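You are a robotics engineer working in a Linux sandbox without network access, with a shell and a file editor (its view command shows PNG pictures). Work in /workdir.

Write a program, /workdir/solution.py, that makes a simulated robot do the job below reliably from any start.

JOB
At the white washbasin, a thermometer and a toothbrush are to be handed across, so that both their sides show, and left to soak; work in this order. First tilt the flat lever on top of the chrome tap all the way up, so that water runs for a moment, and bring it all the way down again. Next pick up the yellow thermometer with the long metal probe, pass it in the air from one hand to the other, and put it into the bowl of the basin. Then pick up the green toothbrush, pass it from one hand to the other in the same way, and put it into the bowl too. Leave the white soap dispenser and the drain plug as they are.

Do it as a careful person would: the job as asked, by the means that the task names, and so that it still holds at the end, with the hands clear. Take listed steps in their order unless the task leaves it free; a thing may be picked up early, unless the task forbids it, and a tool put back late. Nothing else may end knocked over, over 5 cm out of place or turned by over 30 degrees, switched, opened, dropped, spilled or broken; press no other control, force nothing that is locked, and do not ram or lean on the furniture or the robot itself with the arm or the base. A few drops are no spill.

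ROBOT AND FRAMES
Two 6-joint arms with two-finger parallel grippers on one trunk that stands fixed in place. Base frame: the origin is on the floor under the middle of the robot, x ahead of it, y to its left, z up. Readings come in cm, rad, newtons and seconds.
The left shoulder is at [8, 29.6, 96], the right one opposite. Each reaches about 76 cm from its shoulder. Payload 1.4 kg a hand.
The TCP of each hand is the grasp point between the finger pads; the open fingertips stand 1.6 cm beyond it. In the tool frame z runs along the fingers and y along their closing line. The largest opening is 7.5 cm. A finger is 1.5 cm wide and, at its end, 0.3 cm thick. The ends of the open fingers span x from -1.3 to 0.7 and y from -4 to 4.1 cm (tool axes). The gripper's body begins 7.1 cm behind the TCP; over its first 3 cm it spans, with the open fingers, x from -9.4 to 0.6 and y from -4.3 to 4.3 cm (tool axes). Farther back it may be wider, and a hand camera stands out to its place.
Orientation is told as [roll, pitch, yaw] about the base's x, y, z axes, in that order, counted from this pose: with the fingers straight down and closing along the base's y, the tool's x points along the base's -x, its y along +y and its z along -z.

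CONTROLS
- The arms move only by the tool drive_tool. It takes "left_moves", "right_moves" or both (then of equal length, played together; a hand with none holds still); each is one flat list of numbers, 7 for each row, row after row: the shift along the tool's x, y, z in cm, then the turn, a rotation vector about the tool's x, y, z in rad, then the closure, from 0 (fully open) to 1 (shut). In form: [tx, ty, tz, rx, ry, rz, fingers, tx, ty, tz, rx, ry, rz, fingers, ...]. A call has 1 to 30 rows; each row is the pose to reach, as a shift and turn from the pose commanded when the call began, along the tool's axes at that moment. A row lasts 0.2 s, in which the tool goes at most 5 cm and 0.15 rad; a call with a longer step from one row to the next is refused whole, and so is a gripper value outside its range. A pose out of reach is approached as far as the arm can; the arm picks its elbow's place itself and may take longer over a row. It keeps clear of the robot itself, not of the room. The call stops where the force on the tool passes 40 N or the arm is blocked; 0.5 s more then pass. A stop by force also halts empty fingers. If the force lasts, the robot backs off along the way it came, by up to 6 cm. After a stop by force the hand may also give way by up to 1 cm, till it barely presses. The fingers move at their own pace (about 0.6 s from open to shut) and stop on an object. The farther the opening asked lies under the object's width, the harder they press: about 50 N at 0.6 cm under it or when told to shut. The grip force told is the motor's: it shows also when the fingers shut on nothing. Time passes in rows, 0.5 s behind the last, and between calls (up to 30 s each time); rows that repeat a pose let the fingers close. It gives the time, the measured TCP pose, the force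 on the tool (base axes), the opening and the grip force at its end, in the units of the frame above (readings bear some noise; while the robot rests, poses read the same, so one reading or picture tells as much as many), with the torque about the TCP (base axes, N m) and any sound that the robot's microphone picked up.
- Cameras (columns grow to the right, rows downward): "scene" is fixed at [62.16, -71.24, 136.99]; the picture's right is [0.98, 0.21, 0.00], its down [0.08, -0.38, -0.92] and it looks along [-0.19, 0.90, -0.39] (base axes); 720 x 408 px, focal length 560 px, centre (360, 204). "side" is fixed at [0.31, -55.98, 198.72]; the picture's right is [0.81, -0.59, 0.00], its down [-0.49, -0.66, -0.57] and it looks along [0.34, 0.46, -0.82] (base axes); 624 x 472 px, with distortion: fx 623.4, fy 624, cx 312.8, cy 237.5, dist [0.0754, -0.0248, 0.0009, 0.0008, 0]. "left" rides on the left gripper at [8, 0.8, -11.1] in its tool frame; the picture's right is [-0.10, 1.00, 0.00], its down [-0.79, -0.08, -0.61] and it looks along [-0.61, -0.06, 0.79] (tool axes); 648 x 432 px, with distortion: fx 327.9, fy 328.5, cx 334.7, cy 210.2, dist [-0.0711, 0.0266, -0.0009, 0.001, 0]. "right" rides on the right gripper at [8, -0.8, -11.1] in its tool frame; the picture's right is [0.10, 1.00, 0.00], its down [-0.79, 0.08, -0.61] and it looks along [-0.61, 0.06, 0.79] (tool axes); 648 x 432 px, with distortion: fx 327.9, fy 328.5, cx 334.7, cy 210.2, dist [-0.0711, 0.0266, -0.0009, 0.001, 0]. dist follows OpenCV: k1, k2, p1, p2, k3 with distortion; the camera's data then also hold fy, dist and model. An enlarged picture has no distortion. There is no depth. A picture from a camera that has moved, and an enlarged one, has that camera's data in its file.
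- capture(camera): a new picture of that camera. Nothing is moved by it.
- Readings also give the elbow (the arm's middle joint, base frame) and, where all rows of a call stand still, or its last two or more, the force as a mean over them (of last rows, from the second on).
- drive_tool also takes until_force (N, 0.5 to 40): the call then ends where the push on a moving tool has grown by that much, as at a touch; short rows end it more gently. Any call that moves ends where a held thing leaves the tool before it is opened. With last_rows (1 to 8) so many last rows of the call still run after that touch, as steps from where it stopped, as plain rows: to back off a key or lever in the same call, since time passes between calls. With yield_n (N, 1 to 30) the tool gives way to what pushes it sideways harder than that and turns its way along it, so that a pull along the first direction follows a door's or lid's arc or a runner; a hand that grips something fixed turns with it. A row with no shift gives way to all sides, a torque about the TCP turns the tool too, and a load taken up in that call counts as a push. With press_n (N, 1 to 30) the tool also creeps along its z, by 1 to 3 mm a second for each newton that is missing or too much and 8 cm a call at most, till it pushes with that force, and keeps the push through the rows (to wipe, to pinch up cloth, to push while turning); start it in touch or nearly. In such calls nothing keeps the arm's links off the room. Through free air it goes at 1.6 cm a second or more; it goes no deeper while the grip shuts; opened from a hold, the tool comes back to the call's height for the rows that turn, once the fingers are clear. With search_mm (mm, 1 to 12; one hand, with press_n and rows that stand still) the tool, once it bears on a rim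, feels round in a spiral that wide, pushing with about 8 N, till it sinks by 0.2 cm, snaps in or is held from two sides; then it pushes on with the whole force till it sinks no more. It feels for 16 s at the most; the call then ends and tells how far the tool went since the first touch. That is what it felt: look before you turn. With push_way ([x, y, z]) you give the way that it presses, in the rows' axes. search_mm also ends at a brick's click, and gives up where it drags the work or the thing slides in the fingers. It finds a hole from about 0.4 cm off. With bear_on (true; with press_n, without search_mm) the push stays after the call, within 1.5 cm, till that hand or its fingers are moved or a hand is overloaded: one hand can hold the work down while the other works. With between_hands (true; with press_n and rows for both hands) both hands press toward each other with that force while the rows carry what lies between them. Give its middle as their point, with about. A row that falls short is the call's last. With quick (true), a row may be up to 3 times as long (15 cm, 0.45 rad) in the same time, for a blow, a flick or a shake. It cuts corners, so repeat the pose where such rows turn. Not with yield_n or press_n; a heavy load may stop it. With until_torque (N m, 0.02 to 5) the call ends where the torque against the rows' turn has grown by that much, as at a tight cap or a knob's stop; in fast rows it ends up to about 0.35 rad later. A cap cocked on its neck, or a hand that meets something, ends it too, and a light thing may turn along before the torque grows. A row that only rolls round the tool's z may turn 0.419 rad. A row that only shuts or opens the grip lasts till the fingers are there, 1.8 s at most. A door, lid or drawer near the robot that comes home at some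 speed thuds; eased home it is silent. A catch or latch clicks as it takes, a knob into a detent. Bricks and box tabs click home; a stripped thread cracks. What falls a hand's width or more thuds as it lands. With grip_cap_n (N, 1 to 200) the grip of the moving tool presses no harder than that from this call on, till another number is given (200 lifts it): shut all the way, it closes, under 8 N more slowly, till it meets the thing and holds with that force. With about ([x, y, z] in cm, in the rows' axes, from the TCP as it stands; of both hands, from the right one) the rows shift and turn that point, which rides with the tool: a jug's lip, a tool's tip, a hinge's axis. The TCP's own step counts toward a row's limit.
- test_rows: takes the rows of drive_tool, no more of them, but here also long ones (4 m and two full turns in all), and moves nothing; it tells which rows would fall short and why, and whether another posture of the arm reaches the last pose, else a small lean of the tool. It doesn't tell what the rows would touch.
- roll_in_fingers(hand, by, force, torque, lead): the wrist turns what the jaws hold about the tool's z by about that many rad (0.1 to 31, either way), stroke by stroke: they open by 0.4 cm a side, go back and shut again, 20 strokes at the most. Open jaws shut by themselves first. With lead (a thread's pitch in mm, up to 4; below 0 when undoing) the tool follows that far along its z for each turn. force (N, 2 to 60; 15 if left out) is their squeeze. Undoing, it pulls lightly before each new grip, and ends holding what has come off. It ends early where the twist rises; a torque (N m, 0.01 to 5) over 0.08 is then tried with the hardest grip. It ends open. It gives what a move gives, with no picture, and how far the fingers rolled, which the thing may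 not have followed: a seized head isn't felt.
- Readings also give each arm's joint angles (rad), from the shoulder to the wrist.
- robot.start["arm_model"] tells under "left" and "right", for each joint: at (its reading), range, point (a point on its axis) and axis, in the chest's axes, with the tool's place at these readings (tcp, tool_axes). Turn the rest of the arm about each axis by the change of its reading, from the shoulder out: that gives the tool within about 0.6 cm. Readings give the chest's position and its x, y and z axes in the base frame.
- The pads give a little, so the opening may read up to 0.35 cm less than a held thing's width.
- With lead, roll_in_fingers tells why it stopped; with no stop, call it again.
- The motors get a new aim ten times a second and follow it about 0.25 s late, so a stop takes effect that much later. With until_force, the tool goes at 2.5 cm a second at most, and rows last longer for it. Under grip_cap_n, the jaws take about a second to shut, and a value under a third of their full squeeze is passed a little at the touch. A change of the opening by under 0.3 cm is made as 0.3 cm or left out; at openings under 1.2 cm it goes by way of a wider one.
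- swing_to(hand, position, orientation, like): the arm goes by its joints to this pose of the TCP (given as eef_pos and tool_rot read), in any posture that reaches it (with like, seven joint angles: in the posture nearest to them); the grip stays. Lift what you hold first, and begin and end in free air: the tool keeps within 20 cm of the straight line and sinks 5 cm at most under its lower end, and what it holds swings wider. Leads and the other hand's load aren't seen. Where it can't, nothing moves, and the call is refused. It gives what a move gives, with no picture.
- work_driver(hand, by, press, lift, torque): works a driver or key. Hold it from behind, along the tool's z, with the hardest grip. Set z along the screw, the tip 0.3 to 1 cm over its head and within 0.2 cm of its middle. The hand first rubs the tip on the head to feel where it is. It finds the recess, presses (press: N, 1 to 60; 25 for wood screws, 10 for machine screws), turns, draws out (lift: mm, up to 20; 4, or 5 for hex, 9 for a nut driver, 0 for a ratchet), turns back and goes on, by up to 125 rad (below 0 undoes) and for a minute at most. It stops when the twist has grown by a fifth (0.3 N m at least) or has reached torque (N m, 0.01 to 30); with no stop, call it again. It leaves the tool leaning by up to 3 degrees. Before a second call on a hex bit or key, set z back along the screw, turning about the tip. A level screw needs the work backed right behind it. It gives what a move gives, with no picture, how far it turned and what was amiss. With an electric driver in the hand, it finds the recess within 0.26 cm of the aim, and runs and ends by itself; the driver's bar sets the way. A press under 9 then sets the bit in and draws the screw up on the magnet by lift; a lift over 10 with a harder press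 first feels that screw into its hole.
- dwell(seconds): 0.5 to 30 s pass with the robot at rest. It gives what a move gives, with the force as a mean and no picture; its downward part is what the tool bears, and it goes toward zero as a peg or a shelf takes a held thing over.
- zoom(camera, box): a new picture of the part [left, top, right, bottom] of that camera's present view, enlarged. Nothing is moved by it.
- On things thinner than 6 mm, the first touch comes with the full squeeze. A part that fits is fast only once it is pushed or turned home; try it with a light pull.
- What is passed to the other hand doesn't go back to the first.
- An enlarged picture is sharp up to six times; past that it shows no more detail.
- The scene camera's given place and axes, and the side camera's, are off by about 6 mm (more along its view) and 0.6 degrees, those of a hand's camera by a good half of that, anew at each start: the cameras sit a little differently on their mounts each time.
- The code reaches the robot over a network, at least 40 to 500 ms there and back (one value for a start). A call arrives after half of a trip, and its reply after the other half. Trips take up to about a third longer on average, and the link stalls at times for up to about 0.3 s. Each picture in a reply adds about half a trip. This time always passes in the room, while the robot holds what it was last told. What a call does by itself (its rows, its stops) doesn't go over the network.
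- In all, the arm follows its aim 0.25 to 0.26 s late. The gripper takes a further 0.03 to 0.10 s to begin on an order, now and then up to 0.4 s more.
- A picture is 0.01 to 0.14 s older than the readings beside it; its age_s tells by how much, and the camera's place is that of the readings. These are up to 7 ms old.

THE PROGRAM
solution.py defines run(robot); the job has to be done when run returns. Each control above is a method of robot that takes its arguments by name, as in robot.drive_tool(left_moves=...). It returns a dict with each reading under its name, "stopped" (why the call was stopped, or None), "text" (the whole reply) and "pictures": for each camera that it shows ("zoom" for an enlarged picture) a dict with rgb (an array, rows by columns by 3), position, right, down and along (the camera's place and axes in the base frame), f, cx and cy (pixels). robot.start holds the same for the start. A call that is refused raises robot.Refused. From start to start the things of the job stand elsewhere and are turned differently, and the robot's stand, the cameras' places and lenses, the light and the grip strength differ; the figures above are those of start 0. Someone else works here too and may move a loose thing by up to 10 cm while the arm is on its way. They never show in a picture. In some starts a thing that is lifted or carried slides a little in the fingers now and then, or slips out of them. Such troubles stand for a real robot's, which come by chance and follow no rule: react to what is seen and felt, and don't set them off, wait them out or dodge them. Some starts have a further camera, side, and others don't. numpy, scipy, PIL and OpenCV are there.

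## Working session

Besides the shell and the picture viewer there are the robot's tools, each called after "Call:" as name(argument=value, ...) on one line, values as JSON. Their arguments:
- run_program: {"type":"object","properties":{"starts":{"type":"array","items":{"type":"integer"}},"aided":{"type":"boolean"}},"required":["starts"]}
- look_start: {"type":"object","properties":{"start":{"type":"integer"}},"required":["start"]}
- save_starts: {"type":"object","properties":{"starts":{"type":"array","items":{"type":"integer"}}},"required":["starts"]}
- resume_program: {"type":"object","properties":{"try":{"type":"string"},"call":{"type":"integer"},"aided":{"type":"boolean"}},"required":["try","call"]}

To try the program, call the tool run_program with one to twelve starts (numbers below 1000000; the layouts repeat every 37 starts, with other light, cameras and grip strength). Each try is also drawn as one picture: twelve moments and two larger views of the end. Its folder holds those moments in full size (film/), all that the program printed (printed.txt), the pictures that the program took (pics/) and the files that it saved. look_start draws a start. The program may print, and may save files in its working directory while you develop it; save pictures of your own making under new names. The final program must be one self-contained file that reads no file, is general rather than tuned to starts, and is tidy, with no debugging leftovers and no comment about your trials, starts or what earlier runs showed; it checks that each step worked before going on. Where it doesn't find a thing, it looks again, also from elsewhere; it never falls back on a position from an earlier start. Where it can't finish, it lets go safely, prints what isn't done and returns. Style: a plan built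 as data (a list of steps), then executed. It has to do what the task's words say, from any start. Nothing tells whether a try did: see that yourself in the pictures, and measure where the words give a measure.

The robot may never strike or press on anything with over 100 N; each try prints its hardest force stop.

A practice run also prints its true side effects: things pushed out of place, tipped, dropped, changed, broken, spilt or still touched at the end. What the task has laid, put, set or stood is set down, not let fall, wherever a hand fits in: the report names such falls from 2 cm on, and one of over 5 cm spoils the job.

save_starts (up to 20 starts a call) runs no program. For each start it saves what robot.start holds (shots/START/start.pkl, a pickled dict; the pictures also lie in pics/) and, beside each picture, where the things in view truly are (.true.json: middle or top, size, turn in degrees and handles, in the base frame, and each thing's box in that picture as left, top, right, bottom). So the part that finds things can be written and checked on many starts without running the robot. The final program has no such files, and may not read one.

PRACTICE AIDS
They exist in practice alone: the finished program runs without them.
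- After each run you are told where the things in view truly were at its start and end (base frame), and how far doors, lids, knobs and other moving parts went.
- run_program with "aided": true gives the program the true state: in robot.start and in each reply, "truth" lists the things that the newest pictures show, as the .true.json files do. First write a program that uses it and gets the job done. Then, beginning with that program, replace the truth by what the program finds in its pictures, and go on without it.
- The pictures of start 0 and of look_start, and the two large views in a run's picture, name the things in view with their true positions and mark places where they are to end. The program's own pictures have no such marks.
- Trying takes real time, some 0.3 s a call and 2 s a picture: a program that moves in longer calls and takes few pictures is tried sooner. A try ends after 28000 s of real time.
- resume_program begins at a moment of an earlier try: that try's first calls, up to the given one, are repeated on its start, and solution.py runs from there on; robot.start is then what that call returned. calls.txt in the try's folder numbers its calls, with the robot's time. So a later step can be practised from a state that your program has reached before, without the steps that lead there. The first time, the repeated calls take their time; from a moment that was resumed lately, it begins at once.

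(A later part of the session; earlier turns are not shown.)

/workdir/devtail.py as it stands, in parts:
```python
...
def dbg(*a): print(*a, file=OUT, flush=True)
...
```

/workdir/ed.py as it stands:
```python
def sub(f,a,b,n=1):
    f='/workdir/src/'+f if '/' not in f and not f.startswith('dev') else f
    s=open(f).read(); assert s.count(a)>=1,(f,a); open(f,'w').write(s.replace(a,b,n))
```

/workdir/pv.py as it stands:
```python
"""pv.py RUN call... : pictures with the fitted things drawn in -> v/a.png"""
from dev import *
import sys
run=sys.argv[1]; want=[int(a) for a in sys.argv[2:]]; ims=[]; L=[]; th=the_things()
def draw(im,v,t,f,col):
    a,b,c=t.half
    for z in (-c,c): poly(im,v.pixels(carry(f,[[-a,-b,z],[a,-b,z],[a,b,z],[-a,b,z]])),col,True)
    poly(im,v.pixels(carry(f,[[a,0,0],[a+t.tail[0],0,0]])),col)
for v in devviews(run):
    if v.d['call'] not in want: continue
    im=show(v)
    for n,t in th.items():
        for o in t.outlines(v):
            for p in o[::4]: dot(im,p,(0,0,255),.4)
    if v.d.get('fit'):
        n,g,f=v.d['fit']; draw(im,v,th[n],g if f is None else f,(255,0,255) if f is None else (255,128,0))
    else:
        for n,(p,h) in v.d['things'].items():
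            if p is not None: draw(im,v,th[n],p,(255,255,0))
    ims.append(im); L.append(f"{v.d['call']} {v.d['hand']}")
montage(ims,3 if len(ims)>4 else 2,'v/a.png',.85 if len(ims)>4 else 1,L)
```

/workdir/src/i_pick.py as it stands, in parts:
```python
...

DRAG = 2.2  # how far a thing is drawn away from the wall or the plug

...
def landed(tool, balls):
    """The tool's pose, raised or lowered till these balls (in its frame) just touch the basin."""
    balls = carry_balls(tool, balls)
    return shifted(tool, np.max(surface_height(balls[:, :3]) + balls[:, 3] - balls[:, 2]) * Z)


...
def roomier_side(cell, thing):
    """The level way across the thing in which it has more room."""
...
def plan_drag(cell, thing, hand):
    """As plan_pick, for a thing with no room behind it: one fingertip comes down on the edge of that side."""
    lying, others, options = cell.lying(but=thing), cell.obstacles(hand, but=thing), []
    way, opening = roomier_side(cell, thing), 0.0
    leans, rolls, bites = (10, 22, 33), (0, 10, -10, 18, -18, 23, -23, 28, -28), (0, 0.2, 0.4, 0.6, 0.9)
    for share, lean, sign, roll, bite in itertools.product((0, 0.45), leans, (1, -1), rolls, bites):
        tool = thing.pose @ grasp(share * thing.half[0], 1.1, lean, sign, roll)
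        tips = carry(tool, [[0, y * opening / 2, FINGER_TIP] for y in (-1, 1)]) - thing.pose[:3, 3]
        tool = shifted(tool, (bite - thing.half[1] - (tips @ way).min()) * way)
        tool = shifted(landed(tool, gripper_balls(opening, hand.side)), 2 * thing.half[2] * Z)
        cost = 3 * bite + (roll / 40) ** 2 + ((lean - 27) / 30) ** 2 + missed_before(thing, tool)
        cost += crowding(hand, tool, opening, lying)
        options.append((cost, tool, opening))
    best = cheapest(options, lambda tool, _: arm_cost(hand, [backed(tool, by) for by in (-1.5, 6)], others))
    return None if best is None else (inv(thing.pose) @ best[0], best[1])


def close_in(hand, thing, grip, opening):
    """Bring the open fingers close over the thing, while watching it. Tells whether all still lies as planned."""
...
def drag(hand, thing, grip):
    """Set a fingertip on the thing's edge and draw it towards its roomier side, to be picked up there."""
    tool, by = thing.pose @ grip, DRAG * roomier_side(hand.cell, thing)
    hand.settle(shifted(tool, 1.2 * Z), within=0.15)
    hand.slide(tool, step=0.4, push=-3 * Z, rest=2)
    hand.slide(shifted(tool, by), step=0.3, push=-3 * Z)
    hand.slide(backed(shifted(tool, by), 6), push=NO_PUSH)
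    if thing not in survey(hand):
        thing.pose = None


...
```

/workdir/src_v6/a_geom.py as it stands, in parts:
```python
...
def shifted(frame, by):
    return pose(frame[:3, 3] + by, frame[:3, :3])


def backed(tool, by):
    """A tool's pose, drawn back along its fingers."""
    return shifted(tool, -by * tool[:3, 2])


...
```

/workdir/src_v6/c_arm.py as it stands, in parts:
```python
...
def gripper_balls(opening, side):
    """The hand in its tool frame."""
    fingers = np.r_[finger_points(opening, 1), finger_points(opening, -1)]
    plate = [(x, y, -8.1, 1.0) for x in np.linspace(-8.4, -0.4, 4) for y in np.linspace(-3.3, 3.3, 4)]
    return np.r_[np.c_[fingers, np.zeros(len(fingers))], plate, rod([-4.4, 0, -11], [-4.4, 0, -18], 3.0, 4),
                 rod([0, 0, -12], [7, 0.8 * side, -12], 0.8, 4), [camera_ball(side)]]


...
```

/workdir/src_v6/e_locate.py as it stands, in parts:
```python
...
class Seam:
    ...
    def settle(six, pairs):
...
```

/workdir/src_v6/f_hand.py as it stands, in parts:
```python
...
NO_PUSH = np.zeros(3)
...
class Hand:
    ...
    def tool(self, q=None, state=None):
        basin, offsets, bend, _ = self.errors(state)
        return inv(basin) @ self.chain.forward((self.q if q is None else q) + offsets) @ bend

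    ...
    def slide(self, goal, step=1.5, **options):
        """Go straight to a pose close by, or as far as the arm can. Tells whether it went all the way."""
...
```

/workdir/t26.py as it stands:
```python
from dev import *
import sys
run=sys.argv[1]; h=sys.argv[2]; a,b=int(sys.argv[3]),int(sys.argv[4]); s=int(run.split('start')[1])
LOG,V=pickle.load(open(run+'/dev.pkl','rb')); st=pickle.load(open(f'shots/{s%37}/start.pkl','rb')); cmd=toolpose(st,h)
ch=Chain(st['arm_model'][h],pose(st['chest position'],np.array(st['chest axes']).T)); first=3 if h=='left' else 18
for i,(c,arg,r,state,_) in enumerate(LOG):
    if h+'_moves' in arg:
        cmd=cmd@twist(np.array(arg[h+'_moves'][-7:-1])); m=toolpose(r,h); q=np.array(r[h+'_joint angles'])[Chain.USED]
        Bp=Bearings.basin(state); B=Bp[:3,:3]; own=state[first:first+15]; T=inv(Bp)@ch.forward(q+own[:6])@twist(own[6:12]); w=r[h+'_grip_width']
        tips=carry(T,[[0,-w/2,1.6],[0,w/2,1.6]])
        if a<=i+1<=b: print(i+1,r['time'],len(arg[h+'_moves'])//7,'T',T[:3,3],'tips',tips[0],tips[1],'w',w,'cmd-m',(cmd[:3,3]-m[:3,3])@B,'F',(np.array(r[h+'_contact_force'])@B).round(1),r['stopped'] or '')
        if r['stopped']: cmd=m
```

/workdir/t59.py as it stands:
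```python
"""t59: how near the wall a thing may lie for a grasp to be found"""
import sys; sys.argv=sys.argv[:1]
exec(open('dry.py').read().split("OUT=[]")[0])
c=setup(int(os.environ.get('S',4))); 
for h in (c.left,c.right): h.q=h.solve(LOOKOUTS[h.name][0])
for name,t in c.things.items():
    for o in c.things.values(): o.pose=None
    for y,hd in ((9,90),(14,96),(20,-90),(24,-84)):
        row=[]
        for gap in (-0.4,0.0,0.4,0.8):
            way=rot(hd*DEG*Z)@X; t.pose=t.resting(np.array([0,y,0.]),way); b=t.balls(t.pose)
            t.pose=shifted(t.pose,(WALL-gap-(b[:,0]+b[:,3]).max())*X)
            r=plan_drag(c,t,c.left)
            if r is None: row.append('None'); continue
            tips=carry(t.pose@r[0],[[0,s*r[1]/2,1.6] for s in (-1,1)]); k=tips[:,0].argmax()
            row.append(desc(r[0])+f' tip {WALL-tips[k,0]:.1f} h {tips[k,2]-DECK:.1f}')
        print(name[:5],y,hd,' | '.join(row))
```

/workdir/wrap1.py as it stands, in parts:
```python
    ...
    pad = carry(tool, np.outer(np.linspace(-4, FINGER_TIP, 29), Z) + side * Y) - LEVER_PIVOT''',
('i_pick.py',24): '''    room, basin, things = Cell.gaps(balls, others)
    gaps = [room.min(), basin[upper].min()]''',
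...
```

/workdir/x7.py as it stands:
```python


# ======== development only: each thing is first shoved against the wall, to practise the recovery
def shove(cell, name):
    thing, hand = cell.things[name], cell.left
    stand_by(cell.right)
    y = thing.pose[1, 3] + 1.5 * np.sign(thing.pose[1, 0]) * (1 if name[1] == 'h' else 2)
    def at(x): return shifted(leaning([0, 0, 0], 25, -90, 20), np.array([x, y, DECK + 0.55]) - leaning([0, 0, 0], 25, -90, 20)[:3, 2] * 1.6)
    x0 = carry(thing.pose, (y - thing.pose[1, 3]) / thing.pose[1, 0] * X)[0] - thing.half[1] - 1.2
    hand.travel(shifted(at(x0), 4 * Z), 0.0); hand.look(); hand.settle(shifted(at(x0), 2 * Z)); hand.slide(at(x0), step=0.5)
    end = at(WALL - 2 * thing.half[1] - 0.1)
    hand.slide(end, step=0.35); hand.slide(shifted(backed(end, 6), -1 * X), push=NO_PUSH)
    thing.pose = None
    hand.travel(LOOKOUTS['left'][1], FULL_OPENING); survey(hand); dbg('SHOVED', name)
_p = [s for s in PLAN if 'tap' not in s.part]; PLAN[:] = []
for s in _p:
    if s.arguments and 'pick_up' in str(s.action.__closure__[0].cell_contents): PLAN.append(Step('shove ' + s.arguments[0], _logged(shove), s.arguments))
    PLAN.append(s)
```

```bash
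cd /workdir; python3 t26.py runs/024_start278 left 83 130 | cut -c1-170; python3 pv.py runs/024_start278 84 89 97 104; grep -h "off(\|toothbrush" /dev/null; python3 - <<'E'
import json,glob
f=sorted(glob.glob('/workdir/shots/4/pics/*.true.json'))[0]
for t in json.load(open(f)) if isinstance(json.load(open(f)),list) else json.load(open(f))['things']: 
    if 'tooth' in t['name'] or 'thermo' in t['name'] or 'washb' in t['name']: print(t)
E
```

```text
83 202.6 4 T [ 3.2  14.71 90.96] tips [ 3.93 14.14 89.65] [ 3.93 14.14 89.65] w 0.0 cmd-m [ 0.09 -0.38 -0.35] F [-2.6  7.6 -0.6] 
85 205.9 3 T [ 4.54 13.64 89.78] tips [ 5.27 13.07 88.48] [ 5.27 13.07 88.48] w 0.0 cmd-m [ 0.01  0.05 -0.55] F [-2.2  8.8 -1.6] 
86 207.8 6 T [ 4.24 13.98 88.14] tips [ 4.95 13.43 86.82] [ 4.95 13.43 86.82] w 0.0 cmd-m [-0.27  0.37 -1.49] F [ 0.8 -7.1  4.7] 
87 210.1 8 T [ 2.47 14.17 87.24] tips [ 3.18 13.65 85.91] [ 3.18 13.65 85.91] w 0.0 cmd-m [-1.02 -0.07 -0.17] F [ 3.4 -8.3  1.2] 
88 212.1 6 T [-0.48 15.66 93.12] tips [ 0.24 15.1  91.81] [ 0.24 15.1  91.81] w 0.0 cmd-m [-0.18  0.16  0.75] F [  3.4 -11.3   2.1] 
90 219.0 18 T [-9.01 35.05 96.  ] tips [-8.88 34.56 94.49] [-8.88 34.56 94.49] w 0.0 cmd-m [-0.11  0.22  0.23] F [ 0.8 -4.   1.2] 
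91 221.1 4 T [-9.07 35.13 95.98] tips [-12.67  34.64  94.15] [-5.21 34.65 94.78] w 7.49 cmd-m [-0.09  0.12  0.23] F [ 0.6 -3.5  1.9] 
92 229.7 24 T [ 1.94 16.09 93.52] tips [ 2.67 15.52 92.21] [ 2.67 15.52 92.21] w 0.0 cmd-m [-0.13 -0.13 -0.43] F [0.4 1.1 0.2] 
94 232.3 4 T [ 3.4  14.87 91.17] tips [ 4.14 14.28 89.87] [ 4.14 14.28 89.87] w 0.0 cmd-m [ 0.08 -0.24 -0.49] F [-1.5  4.2 -0.6] 
95 233.4 2 T [ 3.29 15.08 90.61] tips [ 4.02 14.52 89.29] [ 4.02 14.52 89.29] w 0.0 cmd-m [-0.04 -0.08 -0.42] F [-1.   7.9 -0.6] 
96 234.7 2 T [ 3.43 14.54 91.26] tips [ 4.16 13.95 89.97] [ 4.16 13.95 89.97] w 0.0 cmd-m [ 0.03 -0.08  0.36] F [ 2.2 -8.4  1.6] 
98 237.0 3 T [ 4.64 14.3  89.51] tips [ 5.36 13.75 88.19] [ 5.36 13.75 88.19] w 0.0 cmd-m [-0.04 -0.01 -0.56] F [-3.   9.1 -1.5] 
99 238.1 2 T [ 4.82 13.84 89.83] tips [ 5.55 13.27 88.53] [ 5.55 13.27 88.53] w 0.0 cmd-m [ 0.06 -0.18 -0.46] F [-2.1  7.8 -1.1] 
100 239.2 2 T [ 4.64 14.19 88.58] tips [ 5.35 13.64 87.26] [ 5.35 13.64 87.26] w 0.0 cmd-m [ 0.02 -0.16  0.47] F [ 0.8 -5.6 -1.4] 
101 241.1 6 T [ 4.55 14.25 88.15] tips [ 5.27 13.7  86.83] [ 5.27 13.7  86.83] w 0.0 cmd-m [-0.35  0.34 -1.08] F [ 2.7 -7.2  4.5] 
102 243.4 8 T [ 2.08 14.33 87.14] tips [ 2.78 13.8  85.8 ] [ 2.78 13.8  85.8 ] w 0.0 cmd-m [-0.41  0.05 -0.02] F [  4.9 -11.9   2.2] 
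103 245.3 6 T [-0.29 16.1  93.04] tips [ 0.44 15.54 91.72] [ 0.44 15.54 91.72] w 0.0 cmd-m [-0.14 -0.01  0.83] F [ 2.2 -7.3  1.4] 
105 252.1 15 T [-9.05 35.1  95.96] tips [-8.92 34.62 94.44] [-8.92 34.62 94.44] w 0.0 cmd-m [-0.14  0.14  0.22] F [ 0.3 -3.5  0.6] 
106 254.0 4 T [-9.12 35.17 95.93] tips [-12.72  34.68  94.1 ] [-5.26 34.7  94.72] w 7.49 cmd-m [-0.08  0.11  0.25] F [-0.2 -4.5  0.3] 
107 261.6 22 T [ 1.72 15.8  93.53] tips [ 2.45 15.21 92.23] [ 2.45 15.21 92.23] w 0.0 cmd-m [-0.09 -0.23 -0.33] F [-1.2  8.5 -1.3] 
109 266.2 3 T [ 3.12 15.2  90.92] tips [ 3.86 14.65 89.61] [ 3.86 14.65 89.61] w 0.0 cmd-m [ 0.29 -0.16 -0.24] F [-0.8  2.9  0.6] 
111 270.1 3 T [ 4.69 14.36 89.72] tips [ 5.43 13.8  88.41] [ 5.43 13.8  88.41] w 0.0 cmd-m [-0.   -0.07 -0.54] F [-2.9  7.4 -0.7] 
112 271.2 2 T [ 4.57 14.1  89.71] tips [ 5.3  13.53 88.41] [ 5.3  13.53 88.41] w 0.0 cmd-m [-0.12 -0.2  -0.46] F [-3.1  7.2 -1.3] 
113 273.1 6 T [ 4.2  14.65 87.77] tips [ 4.91 14.12 86.44] [ 4.91 14.12 86.44] w 0.0 cmd-m [-0.25  0.22 -1.22] F [ 2.2 -6.   3.3] 
114 275.4 8 T [ 2.47 14.76 86.92] tips [ 3.19 14.25 85.59] [ 3.19 14.25 85.59] w 0.0 cmd-m [-0.95 -0.13  0.13] F [ 2.9 -6.2 -0.2] 
115 277.3 6 T [-0.32 16.23 93.  ] tips [ 0.41 15.67 91.69] [ 0.41 15.67 91.69] w 0.0 cmd-m [-0.25  0.11  0.79] F [ 1.  -5.8 -0.2] 
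117 284.4 14 T [-9.07 35.14 96.02] tips [-8.94 34.65 94.5 ] [-8.94 34.65 94.5 ] w 0.0 cmd-m [-0.09  0.08  0.22] F [ 1.4 -3.1  0.9] 
118 286.3 4 T [-9.14 35.22 95.95] tips [-12.75  34.72  94.12] [-5.29 34.75 94.73] w 7.49 cmd-m [-0.06  0.03  0.29] F [ 0.4 -1.  -0.1] 
119 293.5 20 T [ 1.94 14.5  92.82] tips [ 2.6  13.66 91.63] [ 2.6  13.66 91.63] w 0.0 cmd-m [-0.05 -0.39 -0.1 ] F [-1.2  7.4 -0.2] 
121 296.4 3 T [ 3.25 12.94 91.  ] tips [ 3.93 12.11 89.81] [ 3.93 12.11 89.81] w 0.0 cmd-m [ 0.24  0.03 -0.45] F [-3.4  7.4 -1.8] 
122 297.5 2 T [ 3.38 13.04 90.58] tips [ 4.06 12.22 89.38] [ 4.06 12.22 89.38] w 0.0 cmd-m [ 0.05 -0.04 -0.51] F [-2.7  6.2 -1.8] 
124 301.6 3 T [ 4.68 11.9  89.55] tips [ 5.35 11.07 88.37] [ 5.35 11.07 88.37] w 0.0 cmd-m [ 0.04 -0.19 -0.42] F [-3.9  8.1 -1.3] 
125 302.6 2 T [ 4.75 11.72 89.75] tips [ 5.42 10.88 88.57] [ 5.42 10.88 88.57] w 0.0 cmd-m [ 0.01 -0.14 -0.51] F [-2.6  7.9 -1.1] 
126 304.6 6 T [ 4.05 12.7  86.75] tips [ 4.67 11.91 85.5 ] [ 4.67 11.91 85.5 ] w 0.0 cmd-m [-0.16  0.15 -1.35] F [-0.6  0.9  3.7] 
127 307.3 10 T [ 2.8  12.44 86.9 ] tips [ 3.47 11.66 85.68] [ 3.47 11.66 85.68] w 0.0 cmd-m [-1.13  0.07 -0.1 ] F [ 3.  -6.3  1.1] 
128 309.2 6 T [-0.08 14.91 92.52] tips [ 0.59 14.08 91.32] [ 0.59 14.08 91.32] w 0.0 cmd-m [-0.24  0.06  0.77] F [ 0.9 -0.8 -1.5] 
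130 316.9 12 T [-9.02 35.04 95.98] tips [-8.89 34.55 94.46] [-8.89 34.55 94.46] w 0.0 cmd-m [-0.17  0.22  0.23] F [-0.2 -4.2  0.4] 
{'name': 'bath thermometer', 'centre': [55.9, 14.8, 86.3], 'size': [18.8, 2.6, 1.4], 'yaw': 135.0, 'tilt': 2, 'foot_top_z': [85.6, 87.1], 'box': [255, 314, 338, 392]}
{'name': 'washbasin', 'centre': [55.2, -8.9, 79.8], 'size': [44.3, 59.5, 12.0], 'yaw': 45.0, 'tilt': 0, 'foot_top_z': [73.8, 85.8], 'box': [-3, -9, 428, 441]}
{'name': 'toothbrush', 'centre': [52.5, 10.4, 86.6], 'size': [17.9, 1.2, 1.7], 'yaw': 135.0, 'tilt': 0, 'foot_top_z': [85.8, 87.5], 'box': [256, 290, 259, 308]}
{'name': 'bath thermometer button', 'centre': [61.6, 9.1, 87.3], 'moves': 'slides', 'axis': [-0.02, -0.02, -1.0], 'now': -0.0, 'shut_open': [0.0, 0.3]}
```

View /workdir/v/a.png

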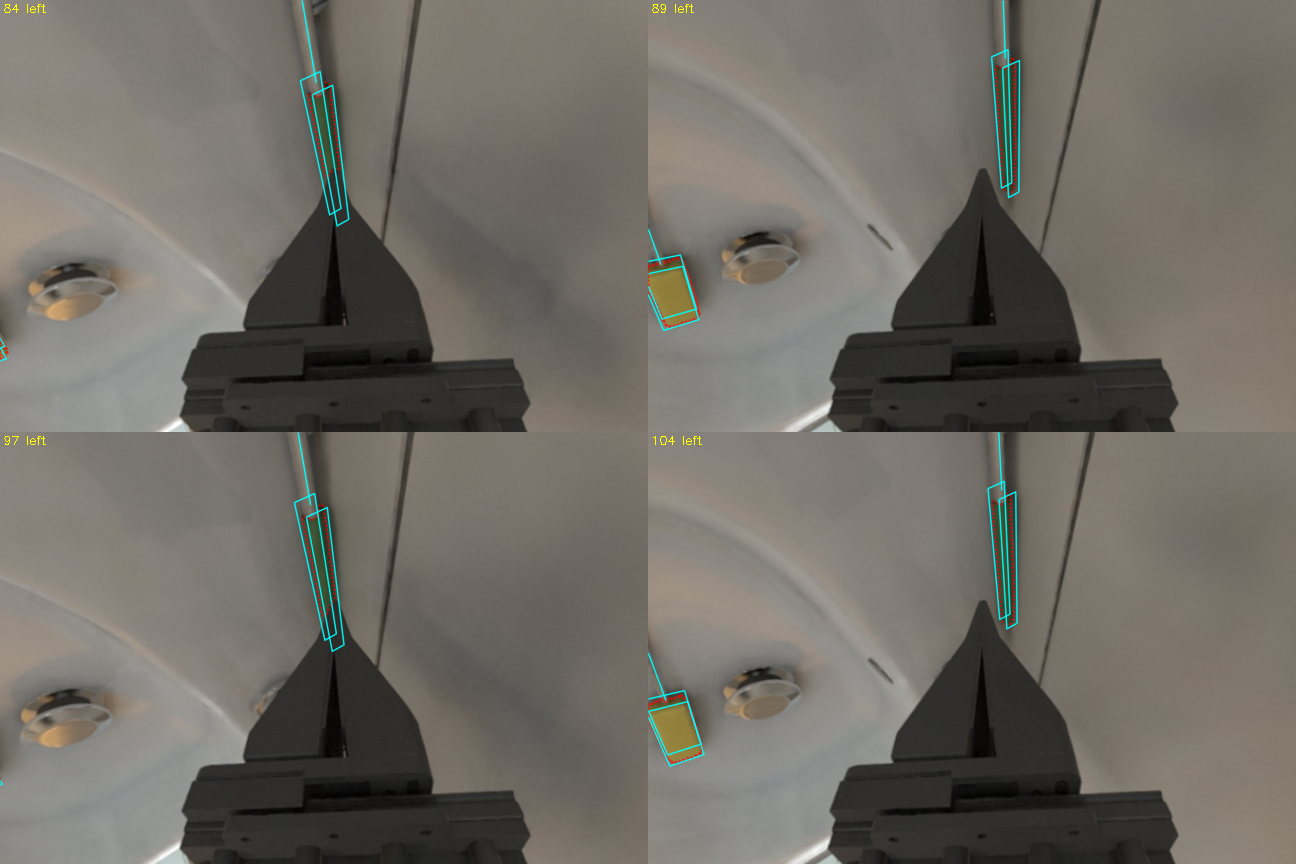

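```bash
cd /workdir; python3 - <<'E'
from ed import sub
sub('i_pick.py','''roomier_side(cell, thing), 0.0
''','''roomier_side(cell, thing), 1.8
''')
sub('i_pick.py','''        tool = shifted(landed(tool, gripper_balls(opening, hand.side)), 2 * thing.half[2] * Z)
''','''        tool = landed(tool, gripper_balls(opening, hand.side))
''')
sub('i_pick.py','''    tool, by = thing.pose @ grip, DRAG * roomier_side(hand.cell, thing)
    hand.settle(shifted(tool, 1.2 * Z), within=0.15)
    hand.slide(tool, step=0.4, push=-3 * Z, rest=2)
    hand.slide(shifted(tool, by), step=0.3, push=-3 * Z)
    hand.slide(backed(shifted(tool, by), 6), push=NO_PUSH)
''','''    tool, way = thing.pose @ grip, roomier_side(hand.cell, thing)
    hand.slide(shifted(tool, 2.2 * Z), step=0.6, push=-1.5 * way)
    hand.slide(tool, step=0.4, push=-1.5 * way - 3 * Z, rest=2)
    hand.slide(shifted(tool, DRAG * way), step=0.3, push=-3 * Z)
    hand.slide(backed(hand.tool(), 6), push=NO_PUSH)
''')
sub('i_pick.py','DRAG = 2.2','DRAG = 2.5')
E
python3 t59.py; ./build.sh devtail.py x7.py
```

```text
therm 9 90 off  2.3 sg +1 lean 22 roll  23 turn 0 tip 0.5 h 1.0 | off  2.3 sg +1 lean 22 roll  23 turn 0 tip 0.6 h 1.0 | off  2.3 sg +1 lean 22 roll  23 turn 0 tip 0.6 h 1.0 | off  2.3 sg +1 lean 22 roll  23 turn 0 tip 0.8 h 1.0
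therm 14 96 off  2.3 sg +1 lean 22 roll  23 turn 0 tip 0.4 h 1.0 | off  2.3 sg +1 lean 22 roll  23 turn 0 tip 0.6 h 1.0 | off  2.3 sg +1 lean 22 roll  23 turn 0 tip 1.0 h 1.0 | off  2.3 sg +1 lean 22 roll  23 turn 0 tip 1.4 h 1.0
therm 20 -90 off  1.5 sg -1 lean 22 roll  23 turn 0 tip 0.5 h 1.0 | off  1.7 sg -1 lean 10 roll  28 turn 0 tip 0.4 h 1.1 | off  1.7 sg -1 lean 10 roll  28 turn 0 tip 0.4 h 1.1 | off  1.5 sg -1 lean 22 roll  23 turn 0 tip 0.8 h 1.0
therm 24 -84 off -0.4 sg -1 lean 22 roll  28 turn 0 tip 0.4 h 1.2 | off -0.4 sg -1 lean 22 roll  28 turn 0 tip 0.4 h 1.2 | off -0.4 sg -1 lean 22 roll  23 turn -0 tip 0.8 h 1.0 | off -0.6 sg -1 lean 33 roll  23 turn -0 tip 1.2 h 1.1
tooth 9 90 off  3.2 sg +1 lean 22 roll  23 turn 0 tip 0.6 h 1.0 | off  3.2 sg +1 lean 22 roll  23 turn 0 tip 0.5 h 1.0 | off  3.2 sg +1 lean 22 roll  23 turn 0 tip 0.5 h 1.0 | off  3.2 sg +1 lean 22 roll  23 turn 0 tip 0.9 h 1.0
tooth 14 96 off  3.2 sg +1 lean 22 roll  23 turn 0 tip 0.5 h 1.0 | off  3.2 sg +1 lean 22 roll  23 turn 0 tip 0.9 h 1.0 | off  3.2 sg +1 lean 22 roll  23 turn 0 tip 1.3 h 1.0 | off  3.4 sg +1 lean 33 roll  18 turn -0 tip 1.7 h 1.0
tooth 20 -90 off  2.4 sg -1 lean 22 roll  23 turn 0 tip 0.6 h 1.0 | off  2.4 sg -1 lean 22 roll  23 turn 0 tip 0.5 h 1.0 | off  2.4 sg -1 lean 22 roll  23 turn 0 tip 0.5 h 1.0 | off  2.4 sg -1 lean 22 roll  23 turn 0 tip 0.9 h 1.0
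tooth 24 -84 off -0.4 sg -1 lean 22 roll  23 turn -0 tip 0.8 h 1.0 | off -0.6 sg -1 lean 33 roll  23 turn -0 tip 1.2 h 1.1 | off -0.4 sg -1 lean 22 roll  23 turn -0 tip 1.6 h 1.0 | off -0.4 sg -1 lean 22 roll  23 turn -0 tip 2.0 h 1.0
```

Call:
run_program(starts=[265,278,266,271], aided=true)

```text
start 265: the program ran to its end; ended at 410 s after 158 calls; force stops 0; side effects: none; picture: runs/025_start265/film.png
truly, at the start (base frame, cm): basin tap lever middle [65.4, 1.8, 100.6], turned to -0.0 degrees (shut 0.0, open 28.0); bath thermometer middle [61.5, 12.1, 86.3], turned -43.0 degrees; washbasin middle [55.2, -8.9, 79.8], turned 45.0 degrees; toothbrush middle [52.3, 10.6, 86.6], turned 135.0 degrees; bath thermometer button middle [55.6, 17.6, 87.2], slid to -0.0 (shut 0.0, open 0.3); toilet roll middle [38.9, 28.3, 67.7], turned 45.0 degrees; washstand upper drawer middle [46.8, -17.2, 67.9], slid to 0.0 (shut 0.0, open 26.0); flush plate small button middle [31.8, 43.7, 103.8], slid to -0.0 (shut 0.0, open 0.3); pop-up plug middle [55.5, -11.0, 77.7], slid to 0.0 (shut 0.0, open 1.4); flush plate large button middle [24.9, 50.5, 103.8], slid to -0.0 (shut 0.0, open 0.3); basin tap collar middle [66.6, 3.0, 98.9], turned to -0.0 degrees (shut -45.0, open 45.0)
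truly, at the end (base frame, cm): basin tap lever middle [65.4, 1.8, 100.6], turned to -0.0 degrees (shut 0.0, open 28.0); bath thermometer middle [48.7, -12.3, 76.7], turned -45.0 degrees; washbasin middle [55.2, -8.9, 79.8], turned 45.0 degrees; toothbrush middle [47.4, -16.0, 76.8], turned 137.0 degrees; flush plate small button middle [31.8, 43.7, 103.8], slid to -0.0 (shut 0.0, open 0.3); toilet roll middle [38.9, 28.3, 67.7], turned 45.0 degrees; flush plate large button middle [24.9, 50.5, 103.8], slid to -0.0 (shut 0.0, open 0.3); pop-up plug middle [55.5, -11.0, 77.7], slid to 0.0 (shut 0.0, open 1.4); bath thermometer button middle [43.0, -6.6, 76.3], slid to -0.0 (shut 0.0, open 0.3); basin tap collar middle [66.6, 3.0, 98.9], turned to -0.0 degrees (shut -45.0, open 45.0); washstand upper drawer middle [46.8, -17.2, 67.9], slid to 0.0 (shut 0.0, open 26.0); white hand soap dispenser pump middle [85.4, -12.6, 102.7], slid to -0.0 (shut 0.0, open 1.4); hand soap dispenser middle [84.6, -12.2, 92.9], turned 45.0 degrees
truly, parts that move: basin tap lever turns from 0 (shut) to 28 (open) degrees: -0 at the start, -0 to -0 on the way, -0 at the end; bath thermometer button slides from 0 (shut) to 3 (open) mm: -0 at the start, -0 to -0 on the way, -0 at the end; washstand upper drawer slides from 0 (shut) to 260 (open) mm: 0 at the start, 0 to 0 on the way, 0 at the end; flush plate small button slides from 0 (shut) to 3 (open) mm: -0 at the start, -0 to -0 on the way, -0 at the end; pop-up plug slides from 0 (shut) to 14 (open) mm: 0 at the start, 0 to 0 on the way, 0 at the end; flush plate large button slides from 0 (shut) to 3 (open) mm: -0 at the start, -0 to -0 on the way, -0 at the end; basin tap collar turns from -45 (shut) to 45 (open) degrees: -0 at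 the start, -0 to -0 on the way, -0 at the end; white hand soap dispenser pump slides from 0 (shut) to 14 (open) mm: -0 at the start, -0 to -0 on the way, -0 at the end

start 278: the program ran to its end; ended at 280 s after 114 calls; force stops 0; side effects: none; picture: runs/025_start278/film.png
truly, at the start (base frame, cm): basin tap lever middle [68.9, -1.8, 100.6], turned to -0.0 degrees (shut 0.0, open 28.0); bath thermometer middle [63.9, 9.7, 86.3], turned -46.0 degrees; washbasin middle [58.8, -12.4, 79.8], turned 45.0 degrees; toothbrush middle [58.6, 7.2, 86.6], turned 136.0 degrees; bath thermometer button middle [58.3, 15.4, 87.2], slid to -0.0 (shut 0.0, open 0.3); toilet roll middle [42.4, 24.7, 67.7], turned 45.0 degrees; flush plate small button middle [35.3, 40.1, 103.8], slid to -0.0 (shut 0.0, open 0.3); washstand upper drawer middle [50.3, -20.8, 67.9], slid to 0.0 (shut 0.0, open 26.0); pop-up plug middle [59.0, -14.5, 77.7], slid to 0.0 (shut 0.0, open 1.4); flush plate large button middle [28.5, 47.0, 103.8], slid to -0.0 (shut 0.0, open 0.3); basin tap collar middle [70.1, -0.6, 98.9], turned to -0.0 degrees (shut -45.0, open 45.0)
truly, at the end (base frame, cm): basin tap lever middle [68.9, -1.8, 100.6], turned to -0.0 degrees (shut 0.0, open 28.0); bath thermometer middle [51.8, -13.3, 76.8], turned 107.0 degrees; washbasin middle [58.8, -12.4, 79.8], turned 45.0 degrees; toothbrush middle [48.6, -17.2, 77.0], turned 124.0 degrees; flush plate small button middle [35.3, 40.1, 103.8], slid to -0.0 (shut 0.0, open 0.3); toilet roll middle [42.4, 24.7, 67.7], turned 45.0 degrees; bath thermometer button middle [54.1, -21.0, 76.2], slid to -0.0 (shut 0.0, open 0.3); flush plate large button middle [28.5, 47.0, 103.8], slid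 to -0.0 (shut 0.0, open 0.3); pop-up plug middle [59.0, -14.5, 77.7], slid to 0.0 (shut 0.0, open 1.4); basin tap collar middle [70.1, -0.6, 98.9], turned to -0.0 degrees (shut -45.0, open 45.0); washstand upper drawer middle [50.3, -20.8, 67.9], slid to 0.0 (shut 0.0, open 26.0); white hand soap dispenser pump middle [88.1, -15.3, 102.7], slid to -0.0 (shut 0.0, open 1.4); hand soap dispenser middle [87.3, -14.9, 92.9], turned 45.0 degrees
truly, parts that move: basin tap lever turns from 0 (shut) to 28 (open) degrees: -0 at the start, -0 to -0 on the way, -0 at the end; bath thermometer button slides from 0 (shut) to 3 (open) mm: -0 at the start, -0 to -0 on the way, -0 at the end; flush plate small button slides from 0 (shut) to 3 (open) mm: -0 at the start, -0 to -0 on the way, -0 at the end; washstand upper drawer slides from 0 (shut) to 260 (open) mm: 0 at the start, 0 to 0 on the way, 0 at the end; pop-up plug slides from 0 (shut) to 14 (open) mm: 0 at the start, 0 to 0 on the way, 0 at the end; flush plate large button slides from 0 (shut) to 3 (open) mm: -0 at the start, -0 to -0 on the way, -0 at the end; basin tap collar turns from -45 (shut) to 45 (open) degrees: -0 at the start, -0 to -0 on the way, -0 at the end; white hand soap dispenser pump slides from 0 (shut) to 14 (open) mm: -0 at the start, -0 to -0 on the way, -0 at the end

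start 266: the program ran to its end; ended at 329 s after 125 calls; force stops 0; side effects: none; picture: runs/025_start266/film.png
truly, at the start (base frame, cm): basin tap lever middle [65.4, 1.8, 100.6], turned to -0.0 degrees (shut 0.0, open 28.0); bath thermometer middle [53.6, 14.4, 86.4], turned -46.0 degrees; washbasin middle [55.2, -8.9, 79.8], turned 45.0 degrees; toothbrush middle [52.6, 10.3, 86.6], turned 135.0 degrees; bath thermometer button middle [48.1, 20.2, 87.3], slid to -0.0 (shut 0.0, open 0.3); toilet roll middle [38.9, 28.3, 67.7], turned 45.0 degrees; washstand upper drawer middle [46.8, -17.2, 67.9], slid to 0.0 (shut 0.0, open 26.0); flush plate small button middle [31.8, 43.7, 103.8], slid to -0.0 (shut 0.0, open 0.3); pop-up plug middle [55.5, -11.0, 77.7], slid to 0.0 (shut 0.0, open 1.4); flush plate large button middle [24.9, 50.5, 103.8], slid to -0.0 (shut 0.0, open 0.3); basin tap collar middle [66.6, 3.0, 98.9], turned to -0.0 degrees (shut -45.0, open 45.0)
truly, at the end (base frame, cm): basin tap lever middle [65.4, 1.8, 100.6], turned to -0.0 degrees (shut 0.0, open 28.0); bath thermometer middle [47.4, -13.4, 76.8], turned -44.0 degrees; washbasin middle [55.2, -8.9, 79.8], turned 45.0 degrees; toothbrush middle [47.2, -16.2, 76.9], turned 136.0 degrees; flush plate small button middle [31.8, 43.7, 103.8], slid to -0.0 (shut 0.0, open 0.3); flush plate large button middle [24.9, 50.5, 103.8], slid to -0.0 (shut 0.0, open 0.3); pop-up plug middle [55.5, -11.0, 77.7], slid to 0.0 (shut 0.0, open 1.4); basin tap collar middle [66.6, 3.0, 98.9], turned to -0.0 degrees (shut -45.0, open 45.0); washstand upper drawer middle [46.8, -17.2, 67.9], slid to 0.0 (shut 0.0, open 26.0); white hand soap dispenser pump middle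 [85.7, -13.1, 102.7], slid to -0.0 (shut 0.0, open 1.4)
truly, parts that move: basin tap lever turns from 0 (shut) to 28 (open) degrees: -0 at the start, -0 to -0 on the way, -0 at the end; bath thermometer button slides from 0 (shut) to 3 (open) mm: -0 at the start, -0 to -0 on the way, -0 at the end; washstand upper drawer slides from 0 (shut) to 260 (open) mm: 0 at the start, 0 to 0 on the way, 0 at the end; flush plate small button slides from 0 (shut) to 3 (open) mm: -0 at the start, -0 to -0 on the way, -0 at the end; pop-up plug slides from 0 (shut) to 14 (open) mm: 0 at the start, 0 to 0 on the way, 0 at the end; flush plate large button slides from 0 (shut) to 3 (open) mm: -0 at the start, -0 to -0 on the way, -0 at the end; basin tap collar turns from -45 (shut) to 45 (open) degrees: -0 at the start, -0 to -0 on the way, -0 at the end; white hand soap dispenser pump slides from 0 (shut) to 14 (open) mm: -0 at the start, -0 to -0 on the way, -0 at the end

start 271: the program ran to its end; ended at 257 s after 103 calls; force stops 0; side effects: none; picture: runs/025_start271/film.png
truly, at the start (base frame, cm): basin tap lever middle [68.9, -1.8, 100.6], turned to -0.0 degrees (shut 0.0, open 28.0); bath thermometer middle [64.8, 7.5, 86.3], turned -22.0 degrees; washbasin middle [58.8, -12.4, 79.8], turned 45.0 degrees; toothbrush middle [56.7, 6.3, 86.6], turned 135.0 degrees; bath thermometer button middle [57.4, 10.5, 87.3], slid to -0.0 (shut 0.0, open 0.3); toilet roll middle [42.4, 24.7, 67.7], turned 45.0 degrees; flush plate small button middle [35.3, 40.1, 103.8], slid to -0.0 (shut 0.0, open 0.3); washstand upper drawer middle [50.3, -20.8, 67.9], slid to 0.0 (shut 0.0, open 26.0); pop-up plug middle [59.0, -14.5, 77.7], slid to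 0.0 (shut 0.0, open 1.4); flush plate large button middle [28.5, 47.0, 103.8], slid to -0.0 (shut 0.0, open 0.3); basin tap collar middle [70.1, -0.6, 98.9], turned to -0.0 degrees (shut -45.0, open 45.0)
truly, at the end (base frame, cm): basin tap lever middle [68.9, -1.8, 100.6], turned to -0.0 degrees (shut 0.0, open 28.0); bath thermometer middle [52.0, -15.8, 76.7], turned -46.0 degrees; washbasin middle [58.8, -12.4, 79.8], turned 45.0 degrees; toothbrush middle [50.7, -19.7, 76.8], turned 135.0 degrees; flush plate small button middle [35.3, 40.1, 103.8], slid to -0.0 (shut 0.0, open 0.3); toilet roll middle [42.4, 24.7, 67.7], turned 45.0 degrees; flush plate large button middle [28.5, 47.0, 103.8], slid to -0.0 (shut 0.0, open 0.3); pop-up plug middle [59.0, -14.5, 77.7], slid to 0.0 (shut 0.0, open 1.4); bath thermometer button middle [46.4, -10.0, 76.3], slid to -0.0 (shut 0.0, open 0.3); basin tap collar middle [70.1, -0.6, 98.9], turned to -0.0 degrees (shut -45.0, open 45.0); washstand upper drawer middle [50.3, -20.8, 67.9], slid to 0.0 (shut 0.0, open 26.0); white hand soap dispenser pump middle [89.8, -17.1, 102.7], slid to -0.0 (shut 0.0, open 1.4)
truly, parts that move: basin tap lever turns from 0 (shut) to 28 (open) degrees: -0 at the start, -0 to -0 on the way, -0 at the end; bath thermometer button slides from 0 (shut) to 3 (open) mm: -0 at the start, -0 to -0 on the way, -0 at the end; flush plate small button slides from 0 (shut) to 3 (open) mm: -0 at the start, -0 to -0 on the way, -0 at the end; washstand upper drawer slides from 0 (shut) to 260 (open) mm: 0 at the start, 0 to 0 on the way, 0 at the end; pop-up plug slides from 0 (shut) to 14 (open) mm: 0 at the start, 0 to 0 on the way, 0 at the end; flush plate large button slides from 0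 (shut) to 3 (open) mm: -0 at the start, -0 to -0 on the way, -0 at the end; basin tap collar turns from -45 (shut) to 45 (open) degrees: -0 at the start, -0 to -0 on the way, -0 at the end; white hand soap dispenser pump slides from 0 (shut) to 14 (open) mm: -0 at the start, -0 to -0 on the way, -0 at the end
```

```bash
cd /workdir; cat > sh7.sh <<'E'
for d in runs/$1_*; do echo == $d; grep -E "SHOVED|  drag|take_up|close_in.*False|spot|RAISED|!|STEP pass" $d/dbg.txt | awk '/spot/{l[$2]=$0} /SHOVED/{n=$2; print "SHOVED" l[n]} /  drag/{print "  drag" l[n]} /take_up|RAISED|!|False/{print}' | cut -c1-130; done
E
sh sh7.sh 025
```

```text
== runs/025_start265
SHOVED    spot thermometer [ 4.4 15.6 86.3] -83 v1.3 err [0.08 0.46 0.03] yaw 1 tilt 2
  drag    spot thermometer [ 1.6 15.2 86.3] -81 v1.2 err [ 0.17  0.21 -0.01] yaw -0 tilt 2
   ! 43 stopped in row 7 (left hand): the held thing left the tool; the commanded pose is now the measured one ['stopped in row 7 
  RAISED Setback('the thermometer slipped out of the fingers') 
  take_up left True
SHOVED    spot toothbrush [ 4.5 10.8 86.2] 87 v1.0 err [-0.13 -0.33  0.17] yaw 0 tilt 101
  drag    spot toothbrush [ 2.8 10.9 86.3] 86 v0.2 err [-0.21 -0.18  0.15] yaw -0 tilt 100
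  take_up left True
   ! 118 stopped in row 3 (left hand): the held thing left the tool; the commanded pose is now the measured one ['stopped in row 3
  RAISED Setback('the toothbrush slipped out of the fingers') 
  take_up left True
== runs/025_start266
SHOVED    spot thermometer [ 4.2 23.1 86.4] -83 v0.2 err [0.01 0.34 0.15] yaw 0 tilt 2
  drag    spot thermometer [ 1.4 22.5 86.4] -84 v1.2 err [ 0.03 -0.13  0.06] yaw 0 tilt 1
  take_up left True
SHOVED    spot toothbrush [ 5.2 11.7 86.3] 92 v0.3 err [-0.21  0.07  0.15] yaw -0 tilt 101
  drag    spot toothbrush [ 3.4 11.4 86.3] 96 v1.0 err [-0.23 -0.28  0.15] yaw -0 tilt 100
  take_up left True
== runs/025_start271
SHOVED    spot thermometer [ 2.6 15.  86.3] -76 v1.5 err [ 0.17  0.56 -0.12] yaw -0 tilt 2
  take_up left True
SHOVED    spot toothbrush [ 3.3 10.3 86.2] 82 v1.2 err [-0.23  0.    0.17] yaw 1 tilt 99
  take_up left True
== runs/025_start278
SHOVED    spot thermometer [ 4.4 17.1 86.4] -85 v1.3 err [0.01 0.32 0.06] yaw 0 tilt 2
  drag    spot thermometer [ 1.9 17.  86.4] -81 v1.5 err [-0.01 -0.07  0.05] yaw -0 tilt 2
  take_up left True
SHOVED    spot toothbrush [ 0.5 10.4 86.3] 81 v1.1 err [-0.2  -0.22  0.07] yaw 1 tilt 100
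  take_up left True
```

```bash
cd /workdir; grep -n "left the tool" runs/024_start265/dbg.txt | cut -c1-120; awk '/  drag/{p=1} p' runs/025_start265/dbg.txt | cut -c1-170 | head -36; python3 t26.py runs/025_start265 left 38 44 | cut -c1-170
```

```text
  drag left None
  plan_pick 1.0s ('[-2.5 -0.2  1.4] x[-0.84  0.1  -0.53] z[ 0.54  0.16 -0.82]', np.float64(4.2))
  grip 34 left 4.2 -> 4.18 0.0 at [-0.32 20.82 92.5 ] moved [-0.01  0.17 -0.17] F [ 2.5 -4.2  0.8]
  look 35 left 023 35 at [-0.33 20.9  92.74] step [-0.05  0.04 -0.24] [ 0.3 -0.   0.3]
    spot thermometer [ 1.6 15.4 86.3] -81 v2.8 err [ 0.23  0.38 -0.04] yaw -0 tilt 2
    spot toothbrush [-4.5 12.8 86.3] 90 v11.8 err [ 0.23  0.09 -0.33] yaw 0 tilt 0
    settle left [0.35, 0.33, 0.35] True
  look 39 left 023 34 at [ 0.45 19.63 90.03] step [0.01 0.07 0.07] [-0.2 -0.1  0.1]
    spot thermometer [ 1.7 15.2 86.3] -82 v4.1 err [ 0.19  0.23 -0.07] yaw -1 tilt 2
    spot toothbrush [-4.5 12.8 86.3] 90 v13.0 err [ 0.28  0.11 -0.32] yaw -0 tilt 0
  close_in left True
  grip 42 left 1.9 -> 2.65 50.8 at [ 1.03 17.5  87.56] moved [-0.05  0.02 -0.02] F [-1.5  1.4  3.9]
   ! 43 stopped in row 7 (left hand): the held thing left the tool; the commanded pose is now the measured one ['stopped in row 7 (left hand): the held thing left the too
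  RAISED Setback('the thermometer slipped out of the fingers') 
STEP make_safe call 43 t 98.2
  grip 45 left 7.5 -> 7.51 0.0 at [-9.14 35.15 95.83] moved [-0.08  0.05 -0.01] F [ 0.3 -0.3 -0.7]
STEP pick_up thermometer call 45 t 104.6
  look 47 right 123456 64 at [-32.88   0.03 105.79] step [-0.11  0.19  0.03] [-0.2  0.  -0.2]
    spot thermometer [ 1.1 16.9 86.4] -71 v0.8 err [0.34 0.06 0.02] yaw 1 tilt 1
    spot toothbrush [-4.2 12.7 86.2] 88 v14.6 err [ 0.61  0.02 -0.41] yaw -2 tilt 0
  plan_pick 1.5s ('[-2.7 -0.2  1.2] x[-0.74  0.13 -0.66] z[ 0.67  0.14 -0.73]', np.float64(4.2))
  look 49 left 0123 40 at [-1.45 23.02 92.4 ] step [-0.04 -0.03 -0.17] [ 0.  -0.1  0.3]
    spot thermometer [ 1.1 16.9 86.3] -73 v1.6 err [ 0.24  0.05 -0.04] yaw -1 tilt 1
    spot toothbrush [-4.4 12.5 86.3] 90 v15.5 err [ 0.33 -0.19 -0.34] yaw -0 tilt 0
    settle left [0.63, 0.1] True
  look 52 left 0123 30 at [-0.58 21.11 89.97] step [-0.2   0.14  0.02] [-0.3 -0.2  0. ]
    spot thermometer [ 1.2 16.7 86.4] -73 v1.7 err [ 0.28 -0.17 -0.02] yaw -1 tilt 1
    spot toothbrush [-4.4 12.8 86.3] 90 v16.1 err [ 0.33  0.07 -0.32] yaw -0 tilt 0
  close_in left True
  grip 55 left 1.9 -> 2.52 50.0 at [ 0.15 18.78 87.52] moved [-0.16 -0.01 -0.19] F [-0.3 -0.3  2.9]
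  take_up left True
  look 57 left 023 30 at [-1.9  20.07 90.59] step [ 0.14 -0.02  0.08] [-0.1  0.1  0.2]
    fit hand 1.00 [-0.02 -0.06  0.22] [-1. -0. -1.] err [ 0.15 -0.17 -0.07] yaw -1 tilt 10
STEP pass_across thermometer call 57 t 127.7
  plan_pass 0.4s [-21.    9.2  92.9] x[-0.99  0.01  0.16] z[-0.03 -0.99 -0.14]
  look 60 left 0467 39 at [-21.27   9.47  92.08] step [0.25 0.44 0.02] [-0.2  0.3  0.5]
38 87.8 2 T [ 0.36 19.64 90.09] tips [-1.31 18.55 88.38] [ 2.76 19.15 89.11] w 4.18 cmd-m [-0.25  0.31 -0.6 ] F [ 1.7 -3.9  1.7] 
40 91.9 7 T [ 1.17 17.62 87.66] tips [-0.54 16.53 85.97] [ 3.55 17.08 86.66] w 4.18 cmd-m [-0.01 -0.39 -0.45] F [-2.7  5.4 -0.5] 
41 93.7 5 T [ 1.08 17.48 87.59] tips [-0.63 16.39 85.91] [ 3.46 16.93 86.6 ] w 4.18 cmd-m [-0.56  0.57 -1.56] F [-0.8  3.2  2.2] 
42 95.4 4 T [ 1.03 17.5  87.57] tips [ 0.06 16.51 86.02] [ 2.65 16.85 86.45] w 2.65 cmd-m [-0.57  0.47 -1.61] F [-1.5  1.4  3.9] 
43 98.2 7 T [ 0.87 19.38 90.94] tips [ 1.19 18.57 89.6 ] [ 1.19 18.57 89.6 ] w 0.0 cmd-m [0.04 0.41 0.24] F [-0.3 -0.  -0.7] stopped in row 7 (left hand): the held thing 
44 102.6 17 T [-9.06 35.09 95.84] tips [-8.93 34.6  94.32] [-8.93 34.6  94.32] w 0.0 cmd-m [-0.27  0.13  0.23] F [ 2.6 -1.8  0. ] 
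```

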